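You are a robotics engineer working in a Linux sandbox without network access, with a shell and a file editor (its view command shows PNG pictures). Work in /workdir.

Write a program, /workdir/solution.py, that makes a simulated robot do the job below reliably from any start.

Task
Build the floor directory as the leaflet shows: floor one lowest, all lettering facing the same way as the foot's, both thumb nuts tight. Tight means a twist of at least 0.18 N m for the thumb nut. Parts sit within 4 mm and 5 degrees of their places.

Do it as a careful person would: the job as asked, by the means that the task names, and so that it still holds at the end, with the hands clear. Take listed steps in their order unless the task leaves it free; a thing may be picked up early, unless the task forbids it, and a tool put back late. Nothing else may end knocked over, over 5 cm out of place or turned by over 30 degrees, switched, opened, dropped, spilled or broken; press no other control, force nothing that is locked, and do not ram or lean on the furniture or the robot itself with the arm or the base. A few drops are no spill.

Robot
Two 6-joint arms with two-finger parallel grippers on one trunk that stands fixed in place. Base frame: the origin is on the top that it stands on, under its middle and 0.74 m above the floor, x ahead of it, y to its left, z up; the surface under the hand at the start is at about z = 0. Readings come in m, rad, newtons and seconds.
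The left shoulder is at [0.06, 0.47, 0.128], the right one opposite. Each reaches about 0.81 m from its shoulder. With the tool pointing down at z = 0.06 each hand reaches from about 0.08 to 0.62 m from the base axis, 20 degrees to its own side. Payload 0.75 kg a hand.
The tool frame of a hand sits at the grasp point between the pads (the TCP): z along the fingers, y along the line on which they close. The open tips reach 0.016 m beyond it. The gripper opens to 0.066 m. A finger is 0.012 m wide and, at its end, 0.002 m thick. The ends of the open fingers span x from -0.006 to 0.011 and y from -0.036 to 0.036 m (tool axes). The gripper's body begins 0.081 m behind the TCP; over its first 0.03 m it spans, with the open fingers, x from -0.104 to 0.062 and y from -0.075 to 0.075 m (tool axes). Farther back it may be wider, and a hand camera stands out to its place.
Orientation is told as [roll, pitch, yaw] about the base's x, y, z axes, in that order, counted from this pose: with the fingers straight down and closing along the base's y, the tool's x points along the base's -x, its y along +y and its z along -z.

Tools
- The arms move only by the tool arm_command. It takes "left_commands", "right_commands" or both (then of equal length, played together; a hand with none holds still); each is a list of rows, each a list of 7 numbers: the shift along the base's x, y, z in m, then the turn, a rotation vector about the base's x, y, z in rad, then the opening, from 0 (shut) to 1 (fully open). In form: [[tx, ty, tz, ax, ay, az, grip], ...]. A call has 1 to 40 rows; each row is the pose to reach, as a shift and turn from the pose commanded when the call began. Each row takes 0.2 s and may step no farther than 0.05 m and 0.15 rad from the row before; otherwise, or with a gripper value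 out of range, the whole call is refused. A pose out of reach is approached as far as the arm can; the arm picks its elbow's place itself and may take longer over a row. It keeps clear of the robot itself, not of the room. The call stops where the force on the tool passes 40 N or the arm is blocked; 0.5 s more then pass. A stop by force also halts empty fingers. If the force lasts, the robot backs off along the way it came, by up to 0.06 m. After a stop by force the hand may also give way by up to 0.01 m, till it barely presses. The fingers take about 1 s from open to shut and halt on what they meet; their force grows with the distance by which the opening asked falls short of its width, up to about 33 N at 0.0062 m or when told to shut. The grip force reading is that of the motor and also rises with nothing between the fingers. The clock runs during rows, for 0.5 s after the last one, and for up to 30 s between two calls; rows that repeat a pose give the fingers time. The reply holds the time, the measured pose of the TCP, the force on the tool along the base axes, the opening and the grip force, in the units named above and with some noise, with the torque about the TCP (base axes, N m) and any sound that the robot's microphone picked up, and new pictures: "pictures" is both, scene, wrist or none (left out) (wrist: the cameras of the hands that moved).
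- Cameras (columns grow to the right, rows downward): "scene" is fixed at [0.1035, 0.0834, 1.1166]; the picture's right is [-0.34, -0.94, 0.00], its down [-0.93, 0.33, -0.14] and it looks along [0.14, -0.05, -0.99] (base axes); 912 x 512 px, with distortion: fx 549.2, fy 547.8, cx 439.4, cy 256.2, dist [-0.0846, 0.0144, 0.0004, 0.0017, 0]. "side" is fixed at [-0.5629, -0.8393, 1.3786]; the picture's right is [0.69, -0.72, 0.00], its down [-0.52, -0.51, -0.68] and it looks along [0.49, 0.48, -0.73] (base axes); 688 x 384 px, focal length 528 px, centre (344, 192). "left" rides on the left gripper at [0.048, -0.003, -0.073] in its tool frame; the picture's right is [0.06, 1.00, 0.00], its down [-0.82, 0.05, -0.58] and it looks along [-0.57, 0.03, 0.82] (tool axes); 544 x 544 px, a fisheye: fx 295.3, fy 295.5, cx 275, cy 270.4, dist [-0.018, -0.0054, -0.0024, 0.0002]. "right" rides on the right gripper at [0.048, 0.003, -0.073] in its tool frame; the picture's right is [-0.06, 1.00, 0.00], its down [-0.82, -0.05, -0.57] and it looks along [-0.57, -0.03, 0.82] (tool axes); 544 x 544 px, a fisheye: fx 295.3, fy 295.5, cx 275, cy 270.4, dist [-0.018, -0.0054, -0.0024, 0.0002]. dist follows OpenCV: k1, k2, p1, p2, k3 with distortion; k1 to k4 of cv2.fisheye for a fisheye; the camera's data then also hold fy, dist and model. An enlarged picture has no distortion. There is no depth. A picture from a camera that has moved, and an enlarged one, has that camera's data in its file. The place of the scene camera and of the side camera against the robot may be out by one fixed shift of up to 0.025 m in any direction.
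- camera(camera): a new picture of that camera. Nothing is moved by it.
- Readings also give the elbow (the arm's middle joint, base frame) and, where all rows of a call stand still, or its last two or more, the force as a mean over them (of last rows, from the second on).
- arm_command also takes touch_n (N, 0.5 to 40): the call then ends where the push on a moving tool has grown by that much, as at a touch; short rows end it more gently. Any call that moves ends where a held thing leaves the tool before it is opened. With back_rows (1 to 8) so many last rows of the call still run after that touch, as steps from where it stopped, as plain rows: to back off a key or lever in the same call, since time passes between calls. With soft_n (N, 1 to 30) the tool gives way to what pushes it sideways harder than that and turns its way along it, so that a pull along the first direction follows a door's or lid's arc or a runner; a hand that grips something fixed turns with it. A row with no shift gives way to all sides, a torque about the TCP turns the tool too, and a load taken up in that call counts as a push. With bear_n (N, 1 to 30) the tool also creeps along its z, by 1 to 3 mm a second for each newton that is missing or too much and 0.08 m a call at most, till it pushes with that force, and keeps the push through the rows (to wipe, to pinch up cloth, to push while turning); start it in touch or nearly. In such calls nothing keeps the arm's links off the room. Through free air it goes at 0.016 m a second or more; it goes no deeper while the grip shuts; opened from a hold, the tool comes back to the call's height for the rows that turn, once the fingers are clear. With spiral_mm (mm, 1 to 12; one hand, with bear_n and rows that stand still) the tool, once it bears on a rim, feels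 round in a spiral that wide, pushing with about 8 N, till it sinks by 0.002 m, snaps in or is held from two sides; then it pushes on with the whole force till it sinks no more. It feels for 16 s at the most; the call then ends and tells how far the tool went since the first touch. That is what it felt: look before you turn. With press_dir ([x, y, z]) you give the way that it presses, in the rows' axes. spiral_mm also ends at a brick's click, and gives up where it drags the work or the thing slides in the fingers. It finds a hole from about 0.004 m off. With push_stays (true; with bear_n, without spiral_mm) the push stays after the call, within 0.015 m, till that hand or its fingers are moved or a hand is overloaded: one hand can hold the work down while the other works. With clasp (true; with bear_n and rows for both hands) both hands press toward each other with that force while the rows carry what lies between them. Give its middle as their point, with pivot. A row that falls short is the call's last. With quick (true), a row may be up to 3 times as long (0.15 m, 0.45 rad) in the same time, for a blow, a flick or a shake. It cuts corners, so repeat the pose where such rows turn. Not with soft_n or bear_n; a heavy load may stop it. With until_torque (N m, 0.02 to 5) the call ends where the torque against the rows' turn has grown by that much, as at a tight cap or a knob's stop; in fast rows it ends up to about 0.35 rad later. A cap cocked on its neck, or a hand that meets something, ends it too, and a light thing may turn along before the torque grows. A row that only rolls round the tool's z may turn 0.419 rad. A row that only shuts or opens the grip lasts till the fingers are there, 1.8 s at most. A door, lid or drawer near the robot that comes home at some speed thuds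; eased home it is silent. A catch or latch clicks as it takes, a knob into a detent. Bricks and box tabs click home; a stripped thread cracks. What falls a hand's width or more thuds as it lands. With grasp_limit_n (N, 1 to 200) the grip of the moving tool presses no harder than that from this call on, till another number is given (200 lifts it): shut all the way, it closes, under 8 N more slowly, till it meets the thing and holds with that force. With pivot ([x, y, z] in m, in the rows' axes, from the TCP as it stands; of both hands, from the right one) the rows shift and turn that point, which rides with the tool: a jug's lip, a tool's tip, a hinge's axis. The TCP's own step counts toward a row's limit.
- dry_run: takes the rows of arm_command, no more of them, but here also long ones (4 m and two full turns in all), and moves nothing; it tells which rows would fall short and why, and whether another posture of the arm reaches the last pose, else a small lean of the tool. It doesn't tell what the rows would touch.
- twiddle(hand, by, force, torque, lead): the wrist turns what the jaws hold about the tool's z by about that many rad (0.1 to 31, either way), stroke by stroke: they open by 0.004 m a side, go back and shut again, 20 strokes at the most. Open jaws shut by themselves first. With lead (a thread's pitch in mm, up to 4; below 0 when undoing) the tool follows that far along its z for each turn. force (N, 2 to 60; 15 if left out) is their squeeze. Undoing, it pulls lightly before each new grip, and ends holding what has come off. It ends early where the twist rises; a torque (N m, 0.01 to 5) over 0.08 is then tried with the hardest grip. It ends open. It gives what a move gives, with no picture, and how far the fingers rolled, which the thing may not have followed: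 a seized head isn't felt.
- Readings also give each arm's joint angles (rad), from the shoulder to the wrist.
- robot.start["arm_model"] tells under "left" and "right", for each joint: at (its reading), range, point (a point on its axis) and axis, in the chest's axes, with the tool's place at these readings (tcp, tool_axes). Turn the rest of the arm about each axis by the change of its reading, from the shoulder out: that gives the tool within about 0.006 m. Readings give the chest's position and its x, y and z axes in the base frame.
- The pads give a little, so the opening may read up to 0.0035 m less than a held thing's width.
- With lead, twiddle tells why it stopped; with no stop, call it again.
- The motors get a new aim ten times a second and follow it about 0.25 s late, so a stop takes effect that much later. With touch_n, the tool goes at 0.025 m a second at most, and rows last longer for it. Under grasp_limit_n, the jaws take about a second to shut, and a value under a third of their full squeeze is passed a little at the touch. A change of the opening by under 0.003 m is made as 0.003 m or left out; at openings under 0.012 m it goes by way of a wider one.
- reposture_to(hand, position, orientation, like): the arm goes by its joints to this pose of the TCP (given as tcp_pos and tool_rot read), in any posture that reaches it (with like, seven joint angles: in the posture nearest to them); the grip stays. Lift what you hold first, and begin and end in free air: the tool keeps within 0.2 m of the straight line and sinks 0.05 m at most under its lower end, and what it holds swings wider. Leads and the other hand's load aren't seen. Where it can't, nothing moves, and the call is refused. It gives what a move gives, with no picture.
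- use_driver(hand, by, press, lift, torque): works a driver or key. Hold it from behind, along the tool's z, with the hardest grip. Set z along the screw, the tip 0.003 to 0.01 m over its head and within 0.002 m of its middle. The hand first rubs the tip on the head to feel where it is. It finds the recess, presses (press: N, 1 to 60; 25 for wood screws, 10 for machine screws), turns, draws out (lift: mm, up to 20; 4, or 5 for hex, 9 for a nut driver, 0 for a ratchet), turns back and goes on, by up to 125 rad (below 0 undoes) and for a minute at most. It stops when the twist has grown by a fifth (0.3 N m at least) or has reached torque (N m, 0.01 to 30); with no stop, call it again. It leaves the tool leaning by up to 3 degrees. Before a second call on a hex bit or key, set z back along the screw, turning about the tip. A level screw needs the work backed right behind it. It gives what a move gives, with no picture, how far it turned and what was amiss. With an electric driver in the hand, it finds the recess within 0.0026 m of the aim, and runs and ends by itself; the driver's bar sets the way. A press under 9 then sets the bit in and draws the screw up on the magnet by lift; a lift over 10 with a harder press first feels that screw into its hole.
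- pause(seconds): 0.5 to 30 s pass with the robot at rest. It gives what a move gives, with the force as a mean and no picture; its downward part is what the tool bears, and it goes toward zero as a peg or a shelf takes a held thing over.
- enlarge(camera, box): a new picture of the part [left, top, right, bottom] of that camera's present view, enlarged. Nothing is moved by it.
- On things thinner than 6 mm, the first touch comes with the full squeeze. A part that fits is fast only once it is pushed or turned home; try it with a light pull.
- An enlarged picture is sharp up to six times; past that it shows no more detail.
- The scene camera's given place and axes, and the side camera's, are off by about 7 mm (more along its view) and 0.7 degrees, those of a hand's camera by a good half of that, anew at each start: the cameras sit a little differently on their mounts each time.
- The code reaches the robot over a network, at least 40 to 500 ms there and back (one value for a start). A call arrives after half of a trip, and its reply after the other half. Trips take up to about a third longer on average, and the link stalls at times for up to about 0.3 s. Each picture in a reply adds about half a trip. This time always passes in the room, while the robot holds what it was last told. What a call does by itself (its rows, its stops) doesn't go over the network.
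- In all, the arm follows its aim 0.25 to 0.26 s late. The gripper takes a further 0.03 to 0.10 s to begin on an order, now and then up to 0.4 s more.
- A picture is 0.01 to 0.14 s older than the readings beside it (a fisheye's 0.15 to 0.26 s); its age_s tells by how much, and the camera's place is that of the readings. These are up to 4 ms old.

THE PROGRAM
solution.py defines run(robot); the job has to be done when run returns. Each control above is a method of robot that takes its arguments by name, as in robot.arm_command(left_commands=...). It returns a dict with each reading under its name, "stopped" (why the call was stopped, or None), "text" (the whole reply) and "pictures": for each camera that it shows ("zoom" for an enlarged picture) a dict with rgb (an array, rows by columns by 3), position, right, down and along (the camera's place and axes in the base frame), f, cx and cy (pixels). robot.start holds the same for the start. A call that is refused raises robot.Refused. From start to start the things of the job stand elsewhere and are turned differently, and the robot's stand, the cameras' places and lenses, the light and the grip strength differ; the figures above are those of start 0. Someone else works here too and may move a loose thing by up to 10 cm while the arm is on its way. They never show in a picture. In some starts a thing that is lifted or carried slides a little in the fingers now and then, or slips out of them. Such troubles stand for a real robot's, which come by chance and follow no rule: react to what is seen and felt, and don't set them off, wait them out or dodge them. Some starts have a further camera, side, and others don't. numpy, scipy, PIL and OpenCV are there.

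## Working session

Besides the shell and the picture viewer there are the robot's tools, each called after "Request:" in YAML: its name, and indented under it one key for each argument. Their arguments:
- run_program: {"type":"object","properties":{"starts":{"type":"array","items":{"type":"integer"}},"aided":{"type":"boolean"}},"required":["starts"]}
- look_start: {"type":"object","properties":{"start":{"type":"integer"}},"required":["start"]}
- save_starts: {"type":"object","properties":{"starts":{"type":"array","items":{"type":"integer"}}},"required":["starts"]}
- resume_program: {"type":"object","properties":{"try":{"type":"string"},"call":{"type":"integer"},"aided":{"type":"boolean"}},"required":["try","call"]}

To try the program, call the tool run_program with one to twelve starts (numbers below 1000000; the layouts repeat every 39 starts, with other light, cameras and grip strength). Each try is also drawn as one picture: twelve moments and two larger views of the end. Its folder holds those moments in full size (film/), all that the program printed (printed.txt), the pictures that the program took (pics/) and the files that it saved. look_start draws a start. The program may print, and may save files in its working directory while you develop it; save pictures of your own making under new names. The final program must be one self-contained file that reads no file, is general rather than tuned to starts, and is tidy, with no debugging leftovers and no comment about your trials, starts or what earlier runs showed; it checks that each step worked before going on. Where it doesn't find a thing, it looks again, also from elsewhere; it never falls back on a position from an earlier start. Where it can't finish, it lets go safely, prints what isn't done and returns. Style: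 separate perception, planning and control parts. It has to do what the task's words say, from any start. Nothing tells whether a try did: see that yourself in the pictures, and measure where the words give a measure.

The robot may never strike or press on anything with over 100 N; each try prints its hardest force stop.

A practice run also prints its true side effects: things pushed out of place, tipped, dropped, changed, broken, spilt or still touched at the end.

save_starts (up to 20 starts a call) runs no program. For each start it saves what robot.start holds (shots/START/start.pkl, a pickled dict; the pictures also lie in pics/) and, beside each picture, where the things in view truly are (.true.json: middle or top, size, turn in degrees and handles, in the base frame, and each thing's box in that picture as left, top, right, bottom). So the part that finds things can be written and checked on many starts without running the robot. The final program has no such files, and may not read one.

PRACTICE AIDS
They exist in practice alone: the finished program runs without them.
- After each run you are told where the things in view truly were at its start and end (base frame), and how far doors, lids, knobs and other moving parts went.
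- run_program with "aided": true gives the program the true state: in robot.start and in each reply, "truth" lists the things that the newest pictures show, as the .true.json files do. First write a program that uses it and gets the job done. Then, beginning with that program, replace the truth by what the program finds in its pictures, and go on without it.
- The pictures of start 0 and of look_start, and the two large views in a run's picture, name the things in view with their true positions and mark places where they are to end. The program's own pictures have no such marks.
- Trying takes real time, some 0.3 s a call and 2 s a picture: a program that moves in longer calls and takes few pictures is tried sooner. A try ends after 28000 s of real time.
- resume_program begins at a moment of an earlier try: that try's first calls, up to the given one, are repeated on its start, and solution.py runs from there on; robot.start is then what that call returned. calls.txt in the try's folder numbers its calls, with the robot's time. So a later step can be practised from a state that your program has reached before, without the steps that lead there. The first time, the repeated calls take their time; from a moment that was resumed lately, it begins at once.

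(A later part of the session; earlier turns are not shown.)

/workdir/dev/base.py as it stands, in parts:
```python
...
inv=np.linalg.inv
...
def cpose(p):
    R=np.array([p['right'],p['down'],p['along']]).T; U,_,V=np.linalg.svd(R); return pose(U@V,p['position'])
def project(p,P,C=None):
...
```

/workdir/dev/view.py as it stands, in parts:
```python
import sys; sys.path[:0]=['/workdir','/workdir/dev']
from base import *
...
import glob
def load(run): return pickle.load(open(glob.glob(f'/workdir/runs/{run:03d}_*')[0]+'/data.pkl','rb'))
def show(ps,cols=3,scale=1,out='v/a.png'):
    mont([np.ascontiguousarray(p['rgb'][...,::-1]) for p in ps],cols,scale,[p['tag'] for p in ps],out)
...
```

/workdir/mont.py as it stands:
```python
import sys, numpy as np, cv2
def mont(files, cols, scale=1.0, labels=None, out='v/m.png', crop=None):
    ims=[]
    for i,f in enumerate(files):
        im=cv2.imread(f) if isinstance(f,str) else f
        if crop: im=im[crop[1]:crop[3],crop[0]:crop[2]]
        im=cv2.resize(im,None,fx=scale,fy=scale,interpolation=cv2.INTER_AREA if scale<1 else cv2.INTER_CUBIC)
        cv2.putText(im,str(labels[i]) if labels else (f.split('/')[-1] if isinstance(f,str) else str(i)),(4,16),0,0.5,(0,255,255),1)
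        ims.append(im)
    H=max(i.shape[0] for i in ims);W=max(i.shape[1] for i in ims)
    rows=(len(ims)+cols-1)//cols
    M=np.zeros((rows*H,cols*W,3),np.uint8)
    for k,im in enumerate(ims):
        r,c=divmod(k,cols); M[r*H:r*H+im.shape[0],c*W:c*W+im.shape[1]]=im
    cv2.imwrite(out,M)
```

View /workdir/v/a.png

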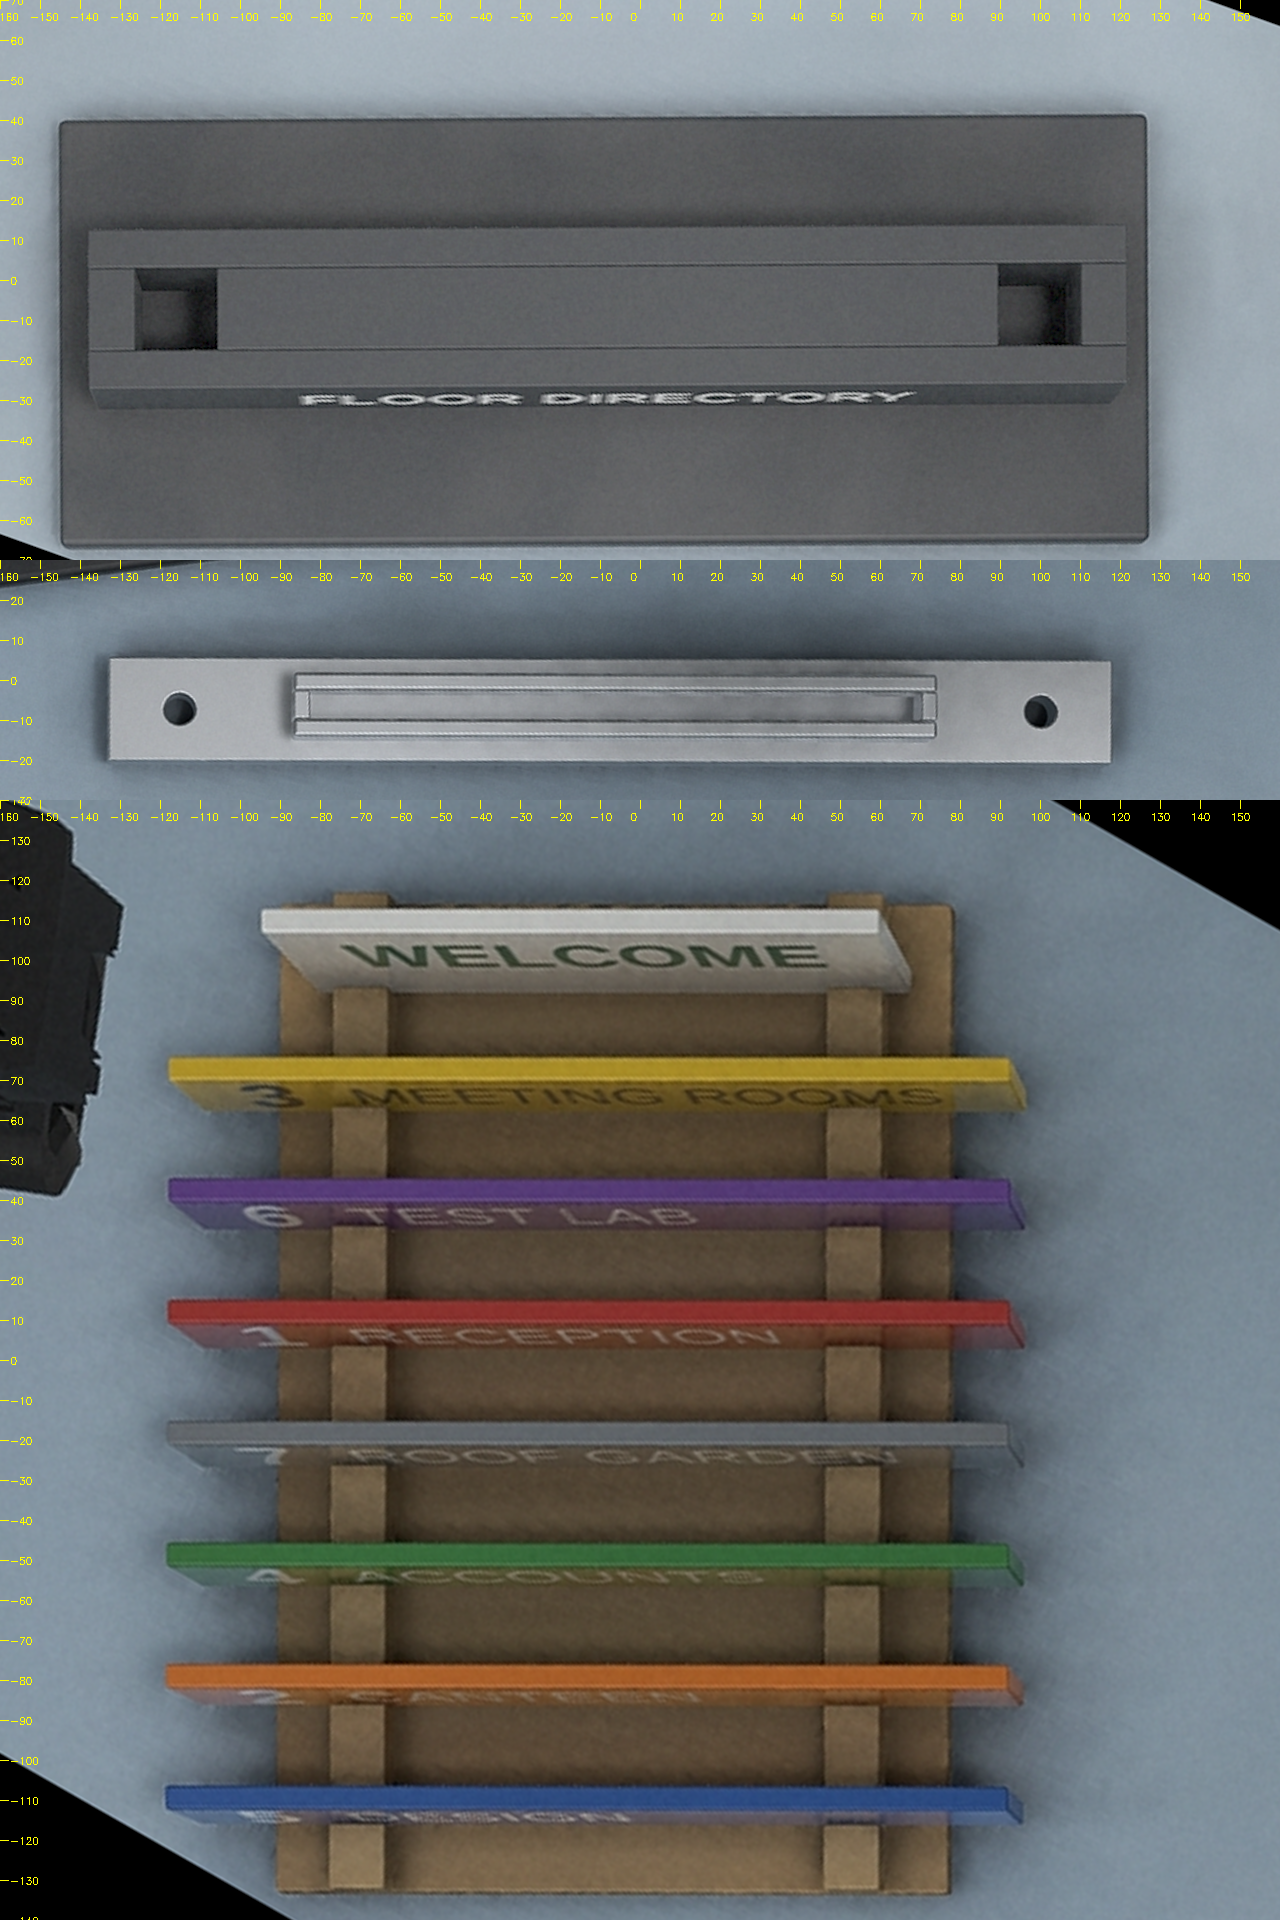

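```bash
cd /workdir; mkdir -p src; cat > src/a_head.py <<'E'
"""Builds the floor directory: two posts, seven slats, the top rail, two thumb nuts, the welcome plate.

The arms' readings are off by millimetres and degrees, so every grasp and every mating is aimed by
fitting the parts' edges in the pictures, relative to the fingers that the same pictures show.

Parts of this file: geometry, perception, planning, control, and the job itself.
"""
import itertools

import cv2
import numpy as np
from scipy.spatial.transform import Rotation

# ======================================================================================================
# Geometry
# ======================================================================================================

DEG = np.pi / 180
MM = 0.001
HANDS = ("left", "right")
EX, EY, EZ = np.eye(3)
DOWN = np.diag([-1.0, 1.0, -1.0])


def turn(vector):
    """Rotation matrix of a rotation vector."""
    x, y, z = vector
    angle = (x * x + y * y + z * z) ** 0.5
    if angle < 1e-12:
        return np.eye(3)
    k = np.array([[0, -z, y], [z, 0, -x], [-y, x, 0]]) / angle
    return np.eye(3) + np.sin(angle) * k + (1 - np.cos(angle)) * (k @ k)


def turn_vector(matrix):
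    return Rotation.from_matrix(matrix[:3, :3]).as_rotvec()


def rot_x(angle):
    return turn((angle, 0, 0))


def rot_y(angle):
    return turn((0, angle, 0))


def rot_z(angle):
    return turn((0, 0, angle))


def frame(rotation=None, origin=(0, 0, 0)):
    pose = np.eye(4)
    if rotation is not None:
        pose[:3, :3] = rotation
    pose[:3, 3] = origin
    return pose


def shift(x=0.0, y=0.0, z=0.0):
    return frame(None, (x, y, z))


def flat_pose(x, y, yaw, z=0.0):
    return frame(rot_z(yaw), (x, y, z))


def inverse(pose):
    back = pose[:3, :3].T
    return frame(back, -back @ pose[:3, 3])


def apply(pose, points):
    return np.asarray(points, float) @ pose[:3, :3].T + pose[:3, 3]


def small_move(six, about=(0, 0, 0)):
    """A shift (first three numbers) and a turn (last three) about a point."""
    rotation = turn(six[3:])
    return frame(rotation, six[:3] + np.asarray(about) - rotation @ about)


def difference(goal, pose):
    """Shift and turn, in base axes, that take pose to goal."""
    return np.r_[goal[:3, 3] - pose[:3, 3], turn_vector(goal[:3, :3] @ pose[:3, :3].T)]


def displaced(pose, six):
    return frame(turn(six[3:]) @ pose[:3, :3], pose[:3, 3] + six[:3])


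def norm(vector):
    return float(np.linalg.norm(vector))


def unit(vector):
    return np.asarray(vector, float) / norm(vector)


def wrap(angle):
    return (angle + np.pi) % (2 * np.pi) - np.pi


def yaw_of(pose):
    return float(np.arctan2(pose[1, 0], pose[0, 0]))


def lean_of(pose):
    return float(np.arccos(np.clip(pose[2, 2], -1, 1)))


E
cat > src/c_fit.py <<'E'
# ======================================================================================================
# Perception: pictures and the fitting of edges
# ======================================================================================================

class View:
    """One picture with its lens. Points are given in the camera's frame: right, down, along."""

    def __init__(self, picture):
        self.rgb = np.asarray(picture["rgb"])
        self.size = np.array(self.rgb.shape[1::-1])
        self.focal = np.array([picture["f"], picture.get("fy", picture["f"])])
        self.centre = np.array([picture["cx"], picture["cy"]])
        self.dist = picture.get("dist")
        self.fisheye = picture.get("model") == "fisheye"
        u, _, v = np.linalg.svd(np.array([picture[k] for k in ("right", "down", "along")]).T)
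        self.given = frame(u @ v, picture["position"])
        self.tone = cv2.GaussianBlur(np.sqrt(self.rgb.astype(np.float32) / 255 + 0.01), (0, 0), 0.7)

    def project(self, points):
        x, y, z = points[..., 0], points[..., 1], points[..., 2]
        if self.fisheye:
            radius = np.hypot(x, y) + 1e-12
            angle = np.arctan2(radius, z)
            a2, k = angle * angle, self.dist
            scale = angle * (1 + a2 * (k[0] + a2 * (k[1] + a2 * (k[2] + a2 * k[3])))) / radius
            x, y = x * scale, y * scale
        else:
            z = np.maximum(z, 1e-4)
            x, y = x / z, y / z
            if self.dist is not None:
                k1, k2, p1, p2, k3 = self.dist
                r2 = np.minimum(x * x + y * y, 2.0)
                scale = 1 + r2 * (k1 + r2 * (k2 + r2 * k3))
                x, y = (x * scale + 2 * p1 * x * y + p2 * (r2 + 2 * x * x),
                        y * scale + p1 * (r2 + 2 * y * y) + 2 * p2 * x * y)
        return np.stack([x, y], -1) * self.focal + self.centre - 0.5

    def shows(self, points, margin=3):
        pixels = self.project(points)
        inside = ((pixels > margin) & (pixels < self.size - 1 - margin)).all(-1) & (points[..., 2] > 0.005)
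        if self.fisheye:
            inside &= np.linalg.norm(pixels - self.centre, axis=-1) < 1.01 * self.focal[0]
        return inside

    def sample(self, image, pixels):
        pixels = pixels.astype(np.float32)
        grid = pixels.reshape(len(pixels), -1, 2)
        values = cv2.remap(image, grid[..., 0], grid[..., 1], cv2.INTER_LINEAR, borderMode=cv2.BORDER_REPLICATE)
        return values.reshape(pixels.shape[:-1] + image.shape[2:])

    def edges_across(self, pixels, normals, reach, count=6):
        """The clearest edges on a search line through each pixel: their offsets and strengths (0 to 1)."""
        steps = np.arange(-reach - 2, reach + 3)
        tangents = normals[:, ::-1] * (1, -1)
        line = pixels[:, None] + steps[None, :, None] * normals[:, None]
        strips = np.array([self.sample(self.tone, line + t * tangents[:, None]) for t in (-3, -1.5, 0, 1.5, 3)])
        profile = strips.mean(0)
        slope = np.linalg.norm(profile[:, 2:] - profile[:, :-2], axis=-1)
        skew = np.linalg.norm(strips[-1] - strips[0], axis=-1)[:, 2:-2] / 3
        before, here, after = slope[:, :-2], slope[:, 1:-1], slope[:, 2:]
        clear = np.maximum(here - 1.5 * skew - 0.006, 0) * ((here > before) & (here >= after))
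        fine = 0.5 * (before - after) / np.minimum(before - 2 * here + after, -1e-9)
        best = np.argsort(-clear, axis=1)[:, :count]
        offsets = np.take_along_axis(steps[2:-2] + np.clip(fine, -0.5, 0.5), best, 1)
        strength = np.take_along_axis(clear, best, 1)
        top = strength[:, :1] + 1e-9
        return offsets, strength / (strength + 0.012) * (0.6 + 0.4 * strength / top)


class Shape:
    """A rigid thing in its own frame: edges to look for, and convex solids that hide what is behind."""

    def __init__(self):
        self.lines, self.rods, self.solids = [], [], []

    def line(self, *corners, step=0.0005):
        for a, b in zip(corners, corners[1:]):
            a, b = np.array(a, float), np.array(b, float)
            count = max(2, int(norm(b - a) / step))
            along = (np.arange(count)[:, None] + 0.5) / count
            self.lines.append((a + along * (b - a), np.tile(unit(b - a), (count, 1))))
        return self

    def outline(self, corners, z):
        return self.line(*[(x, y, z) for x, y in list(corners) + [corners[0]]])

    def rectangle(self, x0, x1, y0, y1, z):
        return self.outline([(x0, y0), (x1, y0), (x1, y1), (x0, y1)], z)

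    def ring(self, x, y, z, radius):
        angle = np.linspace(0, 2 * np.pi, 120, endpoint=False)
        cos, sin = np.cos(angle), np.sin(angle)
        self.lines.append((np.c_[x + radius * cos, y + radius * sin, z + 0 * cos], np.c_[-sin, cos, 0 * cos]))
        return self

    def solid(self, x0, x1, y0, y1, z0, z1):
        self.solids.append((np.vstack([np.eye(3), -np.eye(3)]), np.array([x1, y1, z1, -x0, -y0, -z0])))
        return self

    def box(self, x0, x1, y0, y1, z0, z1, bottom=True):
        self.rectangle(x0, x1, y0, y1, z1)
        if bottom:
            self.rectangle(x0, x1, y0, y1, z0)
        for x, y in itertools.product((x0, x1), (y0, y1)):
            self.line((x, y, z0), (x, y, z1))
        return self.solid(x0, x1, y0, y1, z0, z1)

    def rod(self, radius, z0, z1):
        """An upright cylinder round the z axis; the lines of its outline depend on the viewpoint."""
        self.rods.append((radius, z0, z1))
        angle = np.arange(16) * np.pi / 8
        sides = np.vstack([np.c_[np.cos(angle), np.sin(angle), 0 * angle], EZ, -EZ])
        self.solids.append((sides, np.r_[np.full(16, 0.98 * radius), z1, -z0]))
        return self

    def edges_from(self, eye):
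        """Points on the edges, their directions and the number of their line, for an eye in this frame."""
        lines = list(self.lines)
        for radius, z0, z1 in self.rods:
            distance, towards = norm(eye[:2]), np.arctan2(eye[1], eye[0])
            if distance > 1.2 * radius:
                for angle in towards + np.array([-1, 1]) * np.arccos(radius / distance):
                    x, y = radius * np.cos(angle), radius * np.sin(angle)
                    lines += Shape().line((x, y, z0), (x, y, z1)).lines
        numbers = np.concatenate([np.full(len(points), k) for k, (points, _) in enumerate(lines)])
        return np.vstack([p for p, _ in lines]), np.vstack([d for _, d in lines]), numbers

    def hides(self, eye, points, grow=-0.00005):
        """Which of the points lie behind or inside this shape, seen from the eye (all in this frame)."""
        hidden = np.zeros(len(points), bool)
        rays = points - eye
        for normals, limits in self.solids:
            room = limits + grow - normals @ eye
            rate = rays @ normals.T
            at = room / np.where(np.abs(rate) < 1e-12, 1e-12, rate)
            enter = np.where(rate < -1e-12, at, 0).max(1)
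            leave = np.where(rate >= -1e-12, at, 1).min(1)
            hidden |= np.maximum(enter, 0) < np.minimum(leave, 1)
        return hidden


class Track:
    """A shape in a view. place(x) gives its pose in the camera's frame for the unknowns x;
    screens(x) lists (shape, pose in the camera's frame, margin) for what may stand in front of it."""

    def __init__(self, view, shape, place, screens=None, spacing=6, weight=1.0):
        self.view, self.shape, self.place = view, shape, place
        self.screens, self.spacing, self.weight = screens, spacing, weight

    def visible(self, x):
        """Evenly spaced points on the edges that should be seen, with their pixels and normals."""
        pose = self.place(x)
        eye = inverse(pose)[:3, 3]
        points, directions, numbers = self.shape.edges_from(eye)
        seen = apply(pose, points)
        keep = self.view.shows(seen)
        points, directions, numbers, seen = points[keep], directions[keep], numbers[keep], seen[keep]
        pixels = self.view.project(seen)
        if len(points):
            step = np.r_[0, np.linalg.norm(np.diff(pixels, axis=0), axis=1) * (np.diff(numbers) == 0)]
            keep = np.diff(np.floor(np.cumsum(step) / self.spacing), prepend=0) > 0
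            keep[keep] = ~self.shape.hides(eye, points[keep])
            for shape, where, margin in self.screens(x) if self.screens else ():
                if shape is not self.shape or not np.allclose(where, pose):
                    back = inverse(where)
                    keep[keep] = ~shape.hides(back[:3, 3], apply(back, seen[keep]), margin)
            points, directions, numbers, pixels = points[keep], directions[keep], numbers[keep], pixels[keep]
        along = self.view.project(apply(pose, points + 1e-4 * directions)) - pixels
        along /= np.linalg.norm(along, axis=1, keepdims=True) + 1e-12
        return points, pixels, along[:, ::-1] * (1, -1), numbers


class Fit:
    """Finds the unknowns x (each of mean 0 and spread 1 beforehand) that lay the tracks' edges on the
    pictures' edges. Results: x, cov, and for each track count (points in view) and match (share found)."""

    NOISE = 2.0

    def __init__(self, tracks, unknowns, starts=40, x=None):
        self.tracks, self.unknowns = tracks, unknowns
        self.x = np.zeros(unknowns) if x is None else np.array(x, float)
        self.cov = np.eye(unknowns)
        self.count, self.match = np.zeros(len(tracks), int), np.zeros(len(tracks))
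        self.score = 0.0
        for reach, tries in ((None, starts), (9, min(starts, 8)), (4, 1)):
            if not self._measure(reach):
                break
            self._settle(tries)

    def _measure(self, reach):
        """Linearise the edges' motion about x and collect the picture's edges near them."""
        slopes, offsets, strengths, owners, weights, widest = [], [], [], [], [], 4
        for number, track in enumerate(self.tracks):
            points, pixels, normals, _ = track.visible(self.x)
            self.count[number] = len(points)
            if len(points) == 0:
                continue
            poses = np.array([track.place(self.x + 0.01 * e) for e in np.eye(self.unknowns)])
            moved = track.view.project(points @ poses[:, :3, :3].transpose(0, 2, 1) + poses[:, None, :3, 3])
            slope = ((moved - pixels) * normals).sum(-1).T / 0.01
            span = reach or int(np.clip(2.5 * np.percentile(np.linalg.norm(slope, axis=1), 80), 6, 70))
            found, strength = track.view.edges_across(pixels, normals, span)
            widest = max(widest, span)
            slopes.append(slope)
            offsets.append(found)
            strengths.append(strength)
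            owners.append(np.full(len(points), number))
            weights.append(np.full(len(points), track.weight))
        if not slopes:
            return False
        self.slope, self.offset, self.strength = np.vstack(slopes), np.vstack(offsets), np.vstack(strengths)
        self.owner, self.weight, self.reach = np.concatenate(owners), np.concatenate(weights), widest
        return True

    def _support(self, moves, blur):
        """For trial moves of x: each point's best edge, as its support (0 to 1) and its offset."""
        gap = self.offset[None] - (moves @ self.slope.T)[..., None]
        support = self.strength[None] * np.exp(-0.5 * np.minimum((gap / blur) ** 2, 60))
        best = support.argmax(-1)
        return support.max(-1), self.offset[np.arange(len(self.offset))[None], best]

    def _settle(self, tries):
        """Climb from several starts, with ever less blur, and keep the best summit."""
        random = np.random.default_rng(0)
        moves = np.zeros((1, self.unknowns))
        if tries > 1:
            typical = np.sqrt((self.slope ** 2).sum(1).mean())
            pool = random.normal(size=(12 * tries, self.unknowns)) * min(1.0, self.reach / (2.5 * typical))
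            every = slice(None, None, 1 + len(self.slope) // 200)
            gap = self.offset[None, every] - (pool @ self.slope[every].T)[..., None]
            rough = (self.strength[None, every] / (1 + (gap / (self.reach / 8)) ** 2)).max(-1).sum(1)
            moves = np.vstack([moves, pool[np.argsort(-rough)[:tries]]])
        blurs = np.geomspace(max(self.reach / 5, 1.5), 1.0, 12 if tries > 1 else 6)
        for stage, blur in enumerate(blurs):
            support, target = self._support(moves, blur)
            if stage in (4, 8) and len(moves) > 4:
                keep = np.argsort(-(support @ self.weight))[:max(4, len(moves) // 3)]
                moves, support, target = moves[keep], support[keep], target[keep]
            trust = support * self.weight / max(self.NOISE, blur) ** 2
            normal = (self.slope.T[None] * trust[:, None]) @ self.slope + np.eye(self.unknowns)
            moves = np.linalg.solve(normal, ((trust * target) @ self.slope - self.x)[..., None])[..., 0]
        support, _ = self._support(moves, 1.2)
        scores = support @ self.weight - 1.0 * ((self.x + moves) ** 2).sum(1)
        best = int(scores.argmax())
        self.x, self.cov, self.score = self.x + moves[best], np.linalg.inv(normal[best]), float(scores[best])
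        for number in range(len(self.tracks)):
            mine = self.owner == number
            self.match[number] = (support[best, mine] > 0.2).mean() if mine.any() else 0.0


E
cat > dev/fv.py <<'E'
import sys,glob,pickle,os
sys.path[:0]=['/workdir','/workdir/dev']
from mont import mont
def load(run,k=0): return pickle.load(open(sorted(glob.glob(f'/workdir/runs/{run:03d}_*'))[k]+'/data.pkl','rb'))
for f in sorted(glob.glob('/workdir/src/*.py')): exec(compile(open(f).read(),f,'exec'))
np.set_printoptions(precision=4,suppress=True,linewidth=170)
def draw(view,tracks,x,scale=1,gamma=0.8,color=(0,255,0),im=None):
    if im is None:
        im=(255*(view.rgb[...,::-1]/255)**gamma).astype(np.uint8); im=cv2.resize(im,None,fx=scale,fy=scale,interpolation=cv2.INTER_CUBIC)
    for t in tracks:
        if t.view is view:
            _,px,n,_=t.visible(x)
            for u in (px+.5)*scale-.5: cv2.circle(im,(int(u[0]*16),int(u[1]*16)),12,color,-1,cv2.LINE_AA,4)
    return im
def edge_report(t,x,minn=5):
    pts,px,n,num=t.visible(x); off,st=t.view.edges_across(px,n,5); k=(st*np.exp(-.5*(off/3)**2)).argmax(1); o=off[np.arange(len(k)),k]; s=st[np.arange(len(k)),k]
    T=t.place(x); out=[]
    for j in np.unique(num):
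        m=(num==j)&(s>.2)
        if m.sum()>=minn:
            g=np.array([((t.view.project(apply(T,pts[m]+1e-3*e))-px[m])*n[m]).sum(1) for e in np.eye(3)])
            gm=g.mean(1); out.append((j,pts[m].mean(0),np.median(o[m]),gm,m.sum()))
    return out
E
cat > src/b_parts.py <<'E'
E
cat > dev/m1.py <<'E'
from fv import *
import time
d=load(5); P=d['pics']
def foot_shape(s=0.0104):
    f=Shape().box(-.14,.14,-.055,.055,0,.006).box(-.13,.13,-.02,.02,.006,.036)
    for c in(-.108,.108): f.rectangle(c-s,c+s,-s,s,.036)
    return f
F=foot_shape(); TF=flat_pose(.33,.03,-90*DEG)
ims=[]
for i in (6,9,12,15,18,21,24,25,34,38,17,23):
    p=P[i]; v=View(p); sg=np.r_[[.006]*3,[.03]*3] if p['cam']=='right' else np.r_[[.008]*3,[.008]*3]
    cam=lambda x:v.given@small_move(x*sg)
    t=Track(v,F,lambda x:inverse(cam(x))@TF)
    t0=time.time(); f=Fit([t],6); C=cam(f.x); dd=difference(C,v.given)
    print(i,p['tag'],f.count,f.match,round(time.time()-t0,2),(dd[:3]*1000).round(1),(dd[3:]/DEG).round(2),(np.sqrt(np.diag(f.cov))*sg*1000).round(1))
    im=draw(v,[t],0*f.x,color=(0,0,255)); ims.append(cv2.resize(draw(v,[t],f.x,im=im),(544,544*im.shape[0]//im.shape[1])))
mont(ims,4,0.85,out='v/a.png')
E
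python3 dev/m1.py
```

```text
6 posts0 [142] [0.9577] 0.16 [-1.8  1.8  2.3] [ 1.44 -0.61 -0.86] [ 2.8  3.5  3.6 11.2  7.7  6.6]
9 posts1 [149] [0.6242] 0.14 [ 1.2 -1.8  3.3] [ 0.59 -0.94 -1.3 ] [ 4.2  3.9  3.7  8.5  8.5 12.1]
12 posts2 [118] [0.9661] 0.11 [-3.1  2.1  6.5] [ 2.13  0.12 -0.3 ] [ 4.4  4.1  3.4 12.1 11.1  9.5]
15 rail0 [268] [0.6306] 0.19 [-8.6  3.6  8.4] [ 2.63  0.8  -0.96] [ 1.7  1.9  1.5 10.4  8.   2.7]
18 rail1 [229] [0.9127] 0.17 [-7.5  0.6  5.8] [ 1.98  0.35 -0.99] [1.7 1.2 1.7 6.5 7.3 4.3]
21 rail2 [324] [0.6759] 0.21 [-12.2   5.    7.4] [ 2.66  1.31 -0.64] [1.2 1.5 1.1 8.2 5.9 3. ]
24 sockclose [410] [0.922] 0.19 [-4.2  3.5  2.7] [ 1.81 -0.15 -1.16] [0.5 0.5 0.3 2.7 2.7 2.8]
25 sock [482] [0.9647] 0.28 [-4.9  4.9  3.6] [ 1.13 -0.35 -1.16] [0.2 0.3 0.1 2.2 1.4 1.3]
34 foot [787] [0.9771] 0.22 [  8.  -11.    2.4] [ 0.22  0.07 -0.28] [3.7 2.7 0.6 2.4 3.2 0.5]
38 foot [510] [0.8471] 0.13 [-13.8 -14.9  23.8] [-0.35 -0.02 -0.5 ] [5.  5.6 2.8 3.  2.7 1.7]
17 sock0 [421] [0.772] 0.12 [-10.6   2.1  13. ] [ 2.73  1.57 -0.74] [0.5 0.4 0.4 1.9 2.2 1.3]
23 sock2 [449] [0.7884] 0.11 [-16.4   2.4  13.6] [ 2.89  2.48 -0.19] [0.4 0.3 0.3 1.5 1.8 1. ]
```

View /workdir/v/a.png

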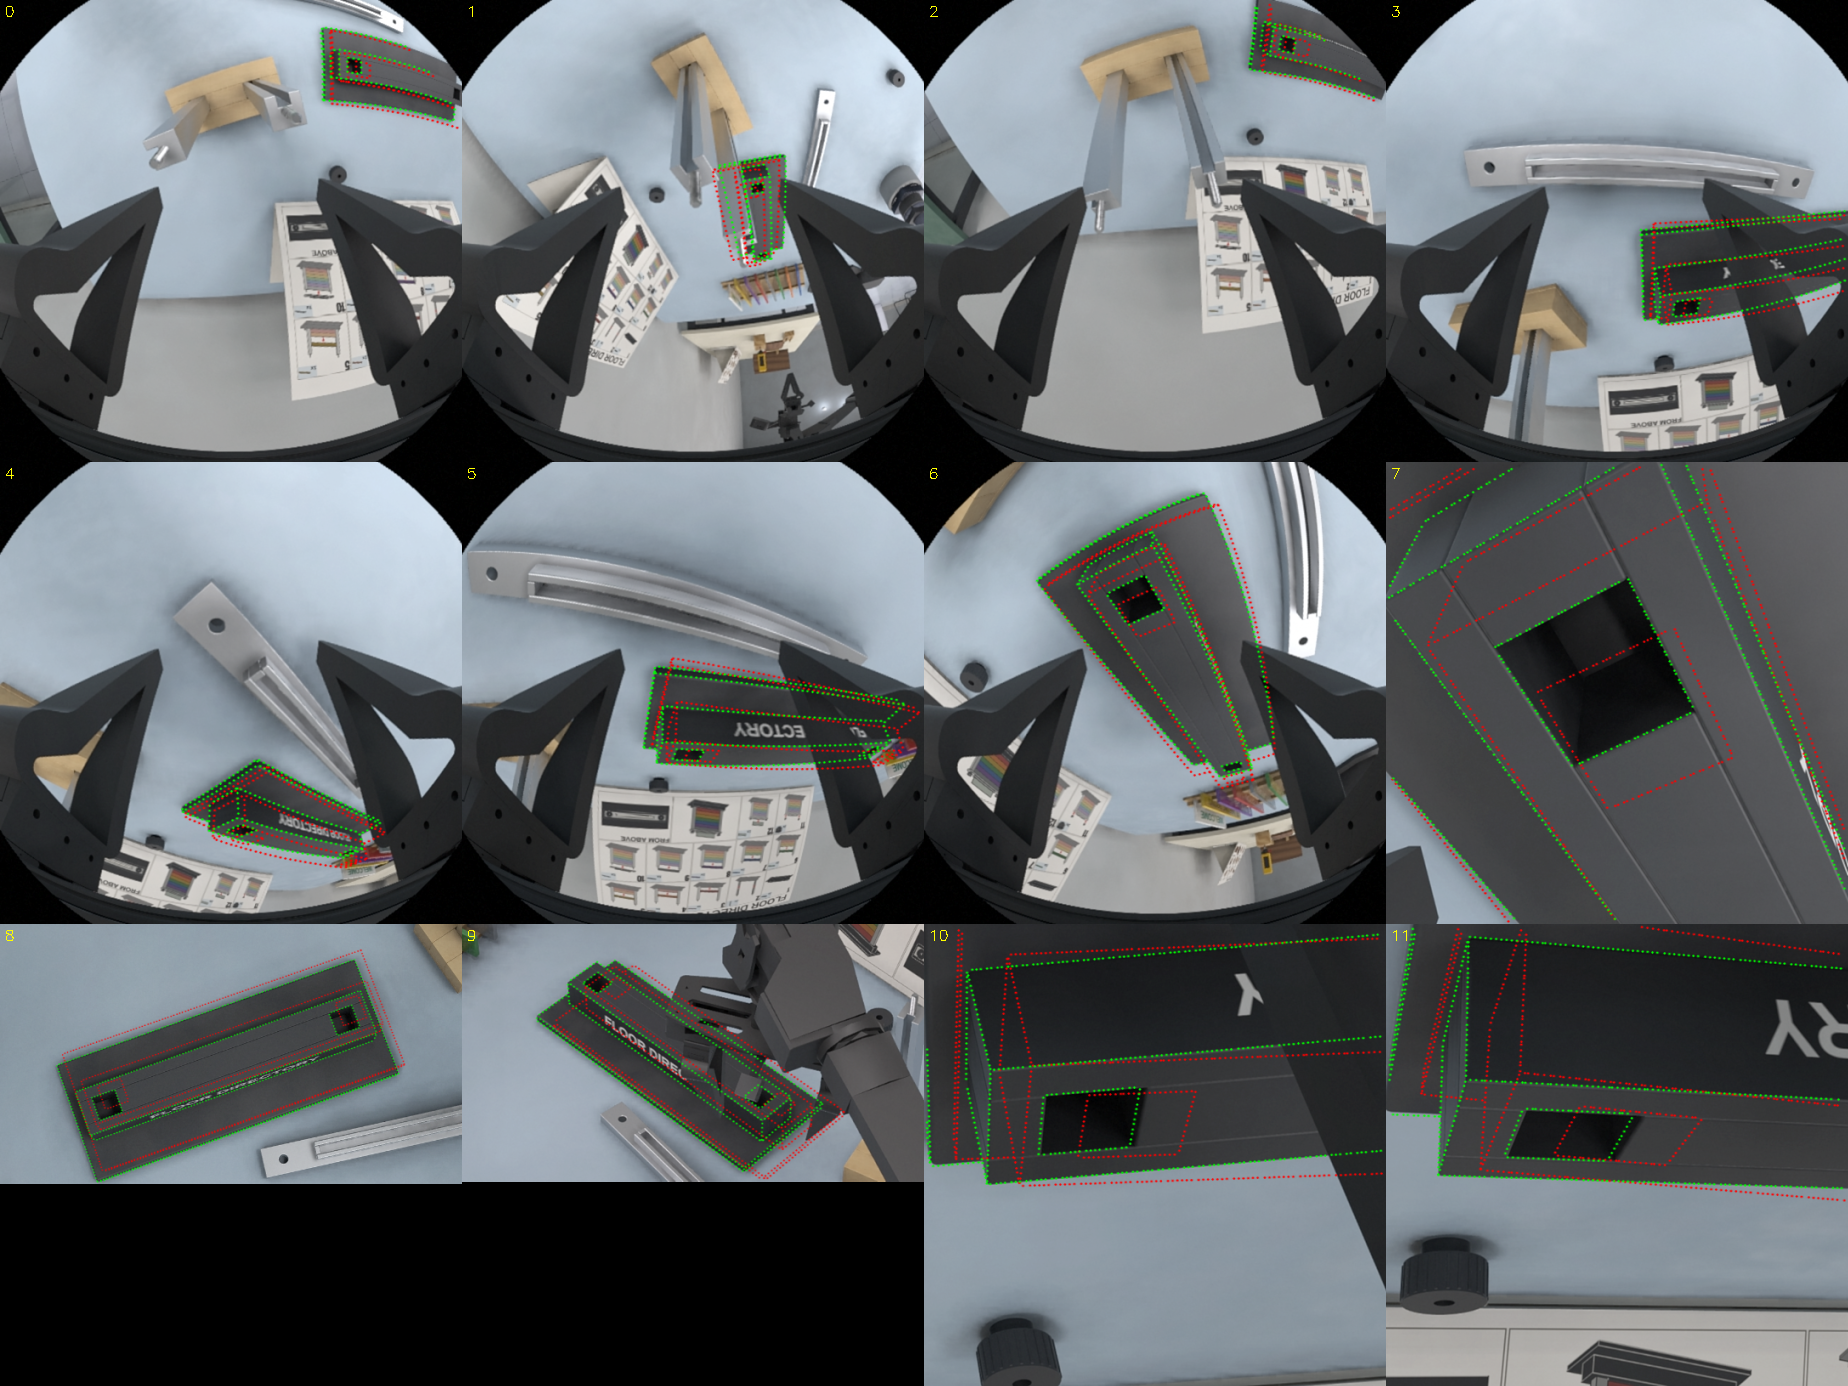

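```bash
cd /workdir; cat > dev/dims.py <<'E'
from fv import *
from scipy.spatial import cKDTree
def dimfit(shape_fn,dims,free,views,rounds=4,sig=None,verbose=True,dsig=0.003):
    """views: list of (View, T_cam_shape init, sigma6, screens)"""
    dims=dict(dims); poses=[v[1].copy() for v in views]; out=[]
    for it in range(rounds):
        S=shape_fn(**dims); H=np.eye(len(free))/dsig**2; g=np.zeros(len(free)); out=[]
        Sd=[shape_fn(**{**dims,k:dims[k]+1e-7}) for k in free]
        for i,(v,T0,sg,scr) in enumerate(views):
            Tp=poses[i]; s=np.array(sg)*(1 if it==0 else 0.3)
            t=Track(v,S,lambda x,Tp=Tp,s=s:Tp@small_move(x*s),scr,spacing=4)
            f=Fit([t],6,starts=40 if it==0 else 1); poses[i]=t.place(f.x); T=poses[i]; out.append((t,f))
            pts,px,n,num=t.visible(f.x); eye=inverse(T)[:3,3]
            allp=S.edges_from(eye)[0]; idx=cKDTree(allp).query(pts)[1]
            off,st=v.edges_across(px,n,8); bl=[4,3,2,1.5,1.5,1.5,1.5,1.5][it]; sup=st*np.exp(-.5*(off/bl)**2); k=sup.argmax(1); o=off[np.arange(len(k)),k]; w=sup.max(1)/4
            Jd=np.array([((v.project(apply(T,s_.edges_from(eye)[0][idx]))-px)*n).sum(1)/1e-7 for s_ in Sd]).T
            Jp=np.array([((v.project(apply(T@small_move(e*1e-6),pts))-px)*n).sum(1)/1e-6 for e in np.eye(6)]).T
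            A=Jp.T*w@Jp+np.diag(1/np.array(sg)**2); B=Jp.T*w@Jd; Ai=np.linalg.inv(A)
            H+=Jd.T*w@Jd-B.T@Ai@B; g+=Jd.T@(w*o)-B.T@Ai@(Jp.T@(w*o))
        dx=np.linalg.solve(H,g); sd=np.sqrt(np.diag(np.linalg.inv(H)))
        for k,e in zip(free,dx): dims[k]+=e
    if verbose: print({k:(round(dims[k]*1000,2),round(float(s)*1000,2)) for k,s in zip(free,sd)}.__repr__().replace('np.float64',''),[round(float(f.match[0]),2) for t,f in out])
    return dims,poses,out
def sheet(out,name='v/a.png',cols=4,w=460):
    ims=[]
    for t,f in out:
        im=draw(t.view,[t],f.x); ims.append(cv2.resize(im,(w,w*im.shape[0]//im.shape[1]),interpolation=cv2.INTER_AREA))
    mont(ims,cols,1,out=name)
E
sed -i 's/step=0.0005):/step=0.000499):/' src/c_fit.py
cat > dev/m2.py <<'E'
from dims import *
d=load(5); P=d['pics']
def foot(px,py,pz,bx,by,s,c,top=.036):
    f=Shape().box(-px,px,-py,py,0,pz).box(-bx,bx,-by,by,pz,top)
    for q in(-c,c): f.rectangle(q-s,q+s,-s,s,top)
    return f
def V(i,T,sg): v=View(P[i]); return (v,inverse(v.given)@T,sg,None)
sg=[.008]*3+[.03]*3
TF=flat_pose(.33,.03,-90*DEG)
dm,po,out=dimfit(foot,dict(px=.14,py=.055,pz=.007,bx=.13,by=.02,s=.0104,c=.108,top=.036),['py','pz','bx','by','s','c','top'],[V(i,TF,sg) for i in (18,20,21,24,25,34,17,23)],6)
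def rail(L,W,t,hx,r,ox,oy,ix,iy,top):
    f=Shape().box(-L,L,-W,W,0,t).box(-ox,ox,-oy,oy,t,top).rectangle(-ix,ix,-iy,iy,top)
    return f.ring(hx,0,t,r).ring(-hx,0,t,r)
TR=flat_pose(.224,-.096,-97*DEG)
dm,po,o2=dimfit(rail,dict(L=.126,W=.013,t=.008,hx=.108,r=.004,ox=.08,oy=.0078,ix=.076,iy=.0038,top=.02),['W','t','hx','r','ox','oy','ix','iy','top'],[V(i,TR,sg) for i in (15,16,18,19,21,22,35)],6)
def post(h,gw,gd,top,r,tip):
    c=[(-h,-h),(h,-h),(h,-gw),(h-gd,-gw),(h-gd,gw),(h,gw),(h,h),(-h,h)]
    f=Shape().outline(c,top)
    for x,y in c: f.line((x,y,.024),(x,y,top))
    f.solid(-h,h-gd,-h,h,0,top).solid(-h,h,gw,h,0,top).solid(-h,h,-h,-gw,0,top)
    return f.rod(r,top,tip-.001).ring(0,0,tip,r*.65)
TA=flat_pose(.367,-.211,-166*DEG,.006);TB=flat_pose(.384,-.279,-76*DEG,.006)
vs=[]
for k in (6,9,12):
    v=View(P[k]); sgc=np.r_[[.006]*3,[.03]*3]; S=post(.01,.004,.007,.213,.003,.233); F=foot(.14,.055,.008,.13,.02,.0104,.108)
    H=Shape().box(-.07,.07,-.035,.035,0,.03); TH=flat_pose(.376,-.245,-76*DEG)
    cam=lambda x:inverse(v.given@small_move(x*sgc))
    ts=[Track(v,S,lambda x:cam(x)@TA),Track(v,S,lambda x:cam(x)@TB),Track(v,F,lambda x:cam(x)@TF),Track(v,H,lambda x:cam(x)@TH)]
    f=Fit(ts,6); dd=difference(inverse(cam(f.x)),v.given); print(k,f.match,(dd[:3]*1000).round(1),(dd[3:]/DEG).round(2))
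    for j,T in ((1,TA),(2,TB)): vs.append((View(P[k+j]),cam(f.x)@T,[.001]*3+[.003]*3,None))
dm,po,o3=dimfit(post,dict(h=.01,gw=.004,gd=.007,top=.213,r=.003,tip=.233),['gw','gd','top','r'],vs,6)
sheet(out[3:4]+out[6:]+o2[1:4]+o3)
E
python3 dev/m2.py
```

```text
{'py': ((54.48), 0.05), 'pz': ((7.63), 0.14), 'bx': ((129.94), 0.05), 'by': ((20.01), 0.03), 's': ((10.35), 0.02), 'c': ((107.84), 0.06), 'top': ((35.55), 0.17)} [0.9, 0.94, 0.7, 0.92, 0.97, 0.99, 0.83, 0.88]
{'W': ((12.8), 0.03), 't': ((9.42), 0.18), 'hx': ((108.29), 0.1), 'r': ((3.96), 0.04), 'ox': ((79.69), 0.19), 'oy': ((7.54), 0.03), 'ix': ((76.27), 0.21), 'iy': ((4.08), 0.03), 'top': ((20.68), 0.31)} [0.85, 0.98, 0.81, 0.61, 0.83, 0.92, 0.95]
6 [0.8171 0.8507 0.9577 0.7619] [-5.8  1.3  2.7] [ 1.52 -1.32 -0.77]
9 [0.894  0.859  0.6554 0.7895] [-2.3  0.6  4.8] [ 0.42 -1.59 -1.21]
12 [0.8966 0.7009 0.958  0.8696] [-6.9  2.4  3.2] [ 2.32 -0.78 -0.21]
{'gw': ((3.68), 0.02), 'gd': ((7.06), 0.04), 'top': ((212.83), 0.08), 'r': ((2.98), 0.02)} [0.83, 0.88, 0.86, 0.87, 0.76, 0.82]
```

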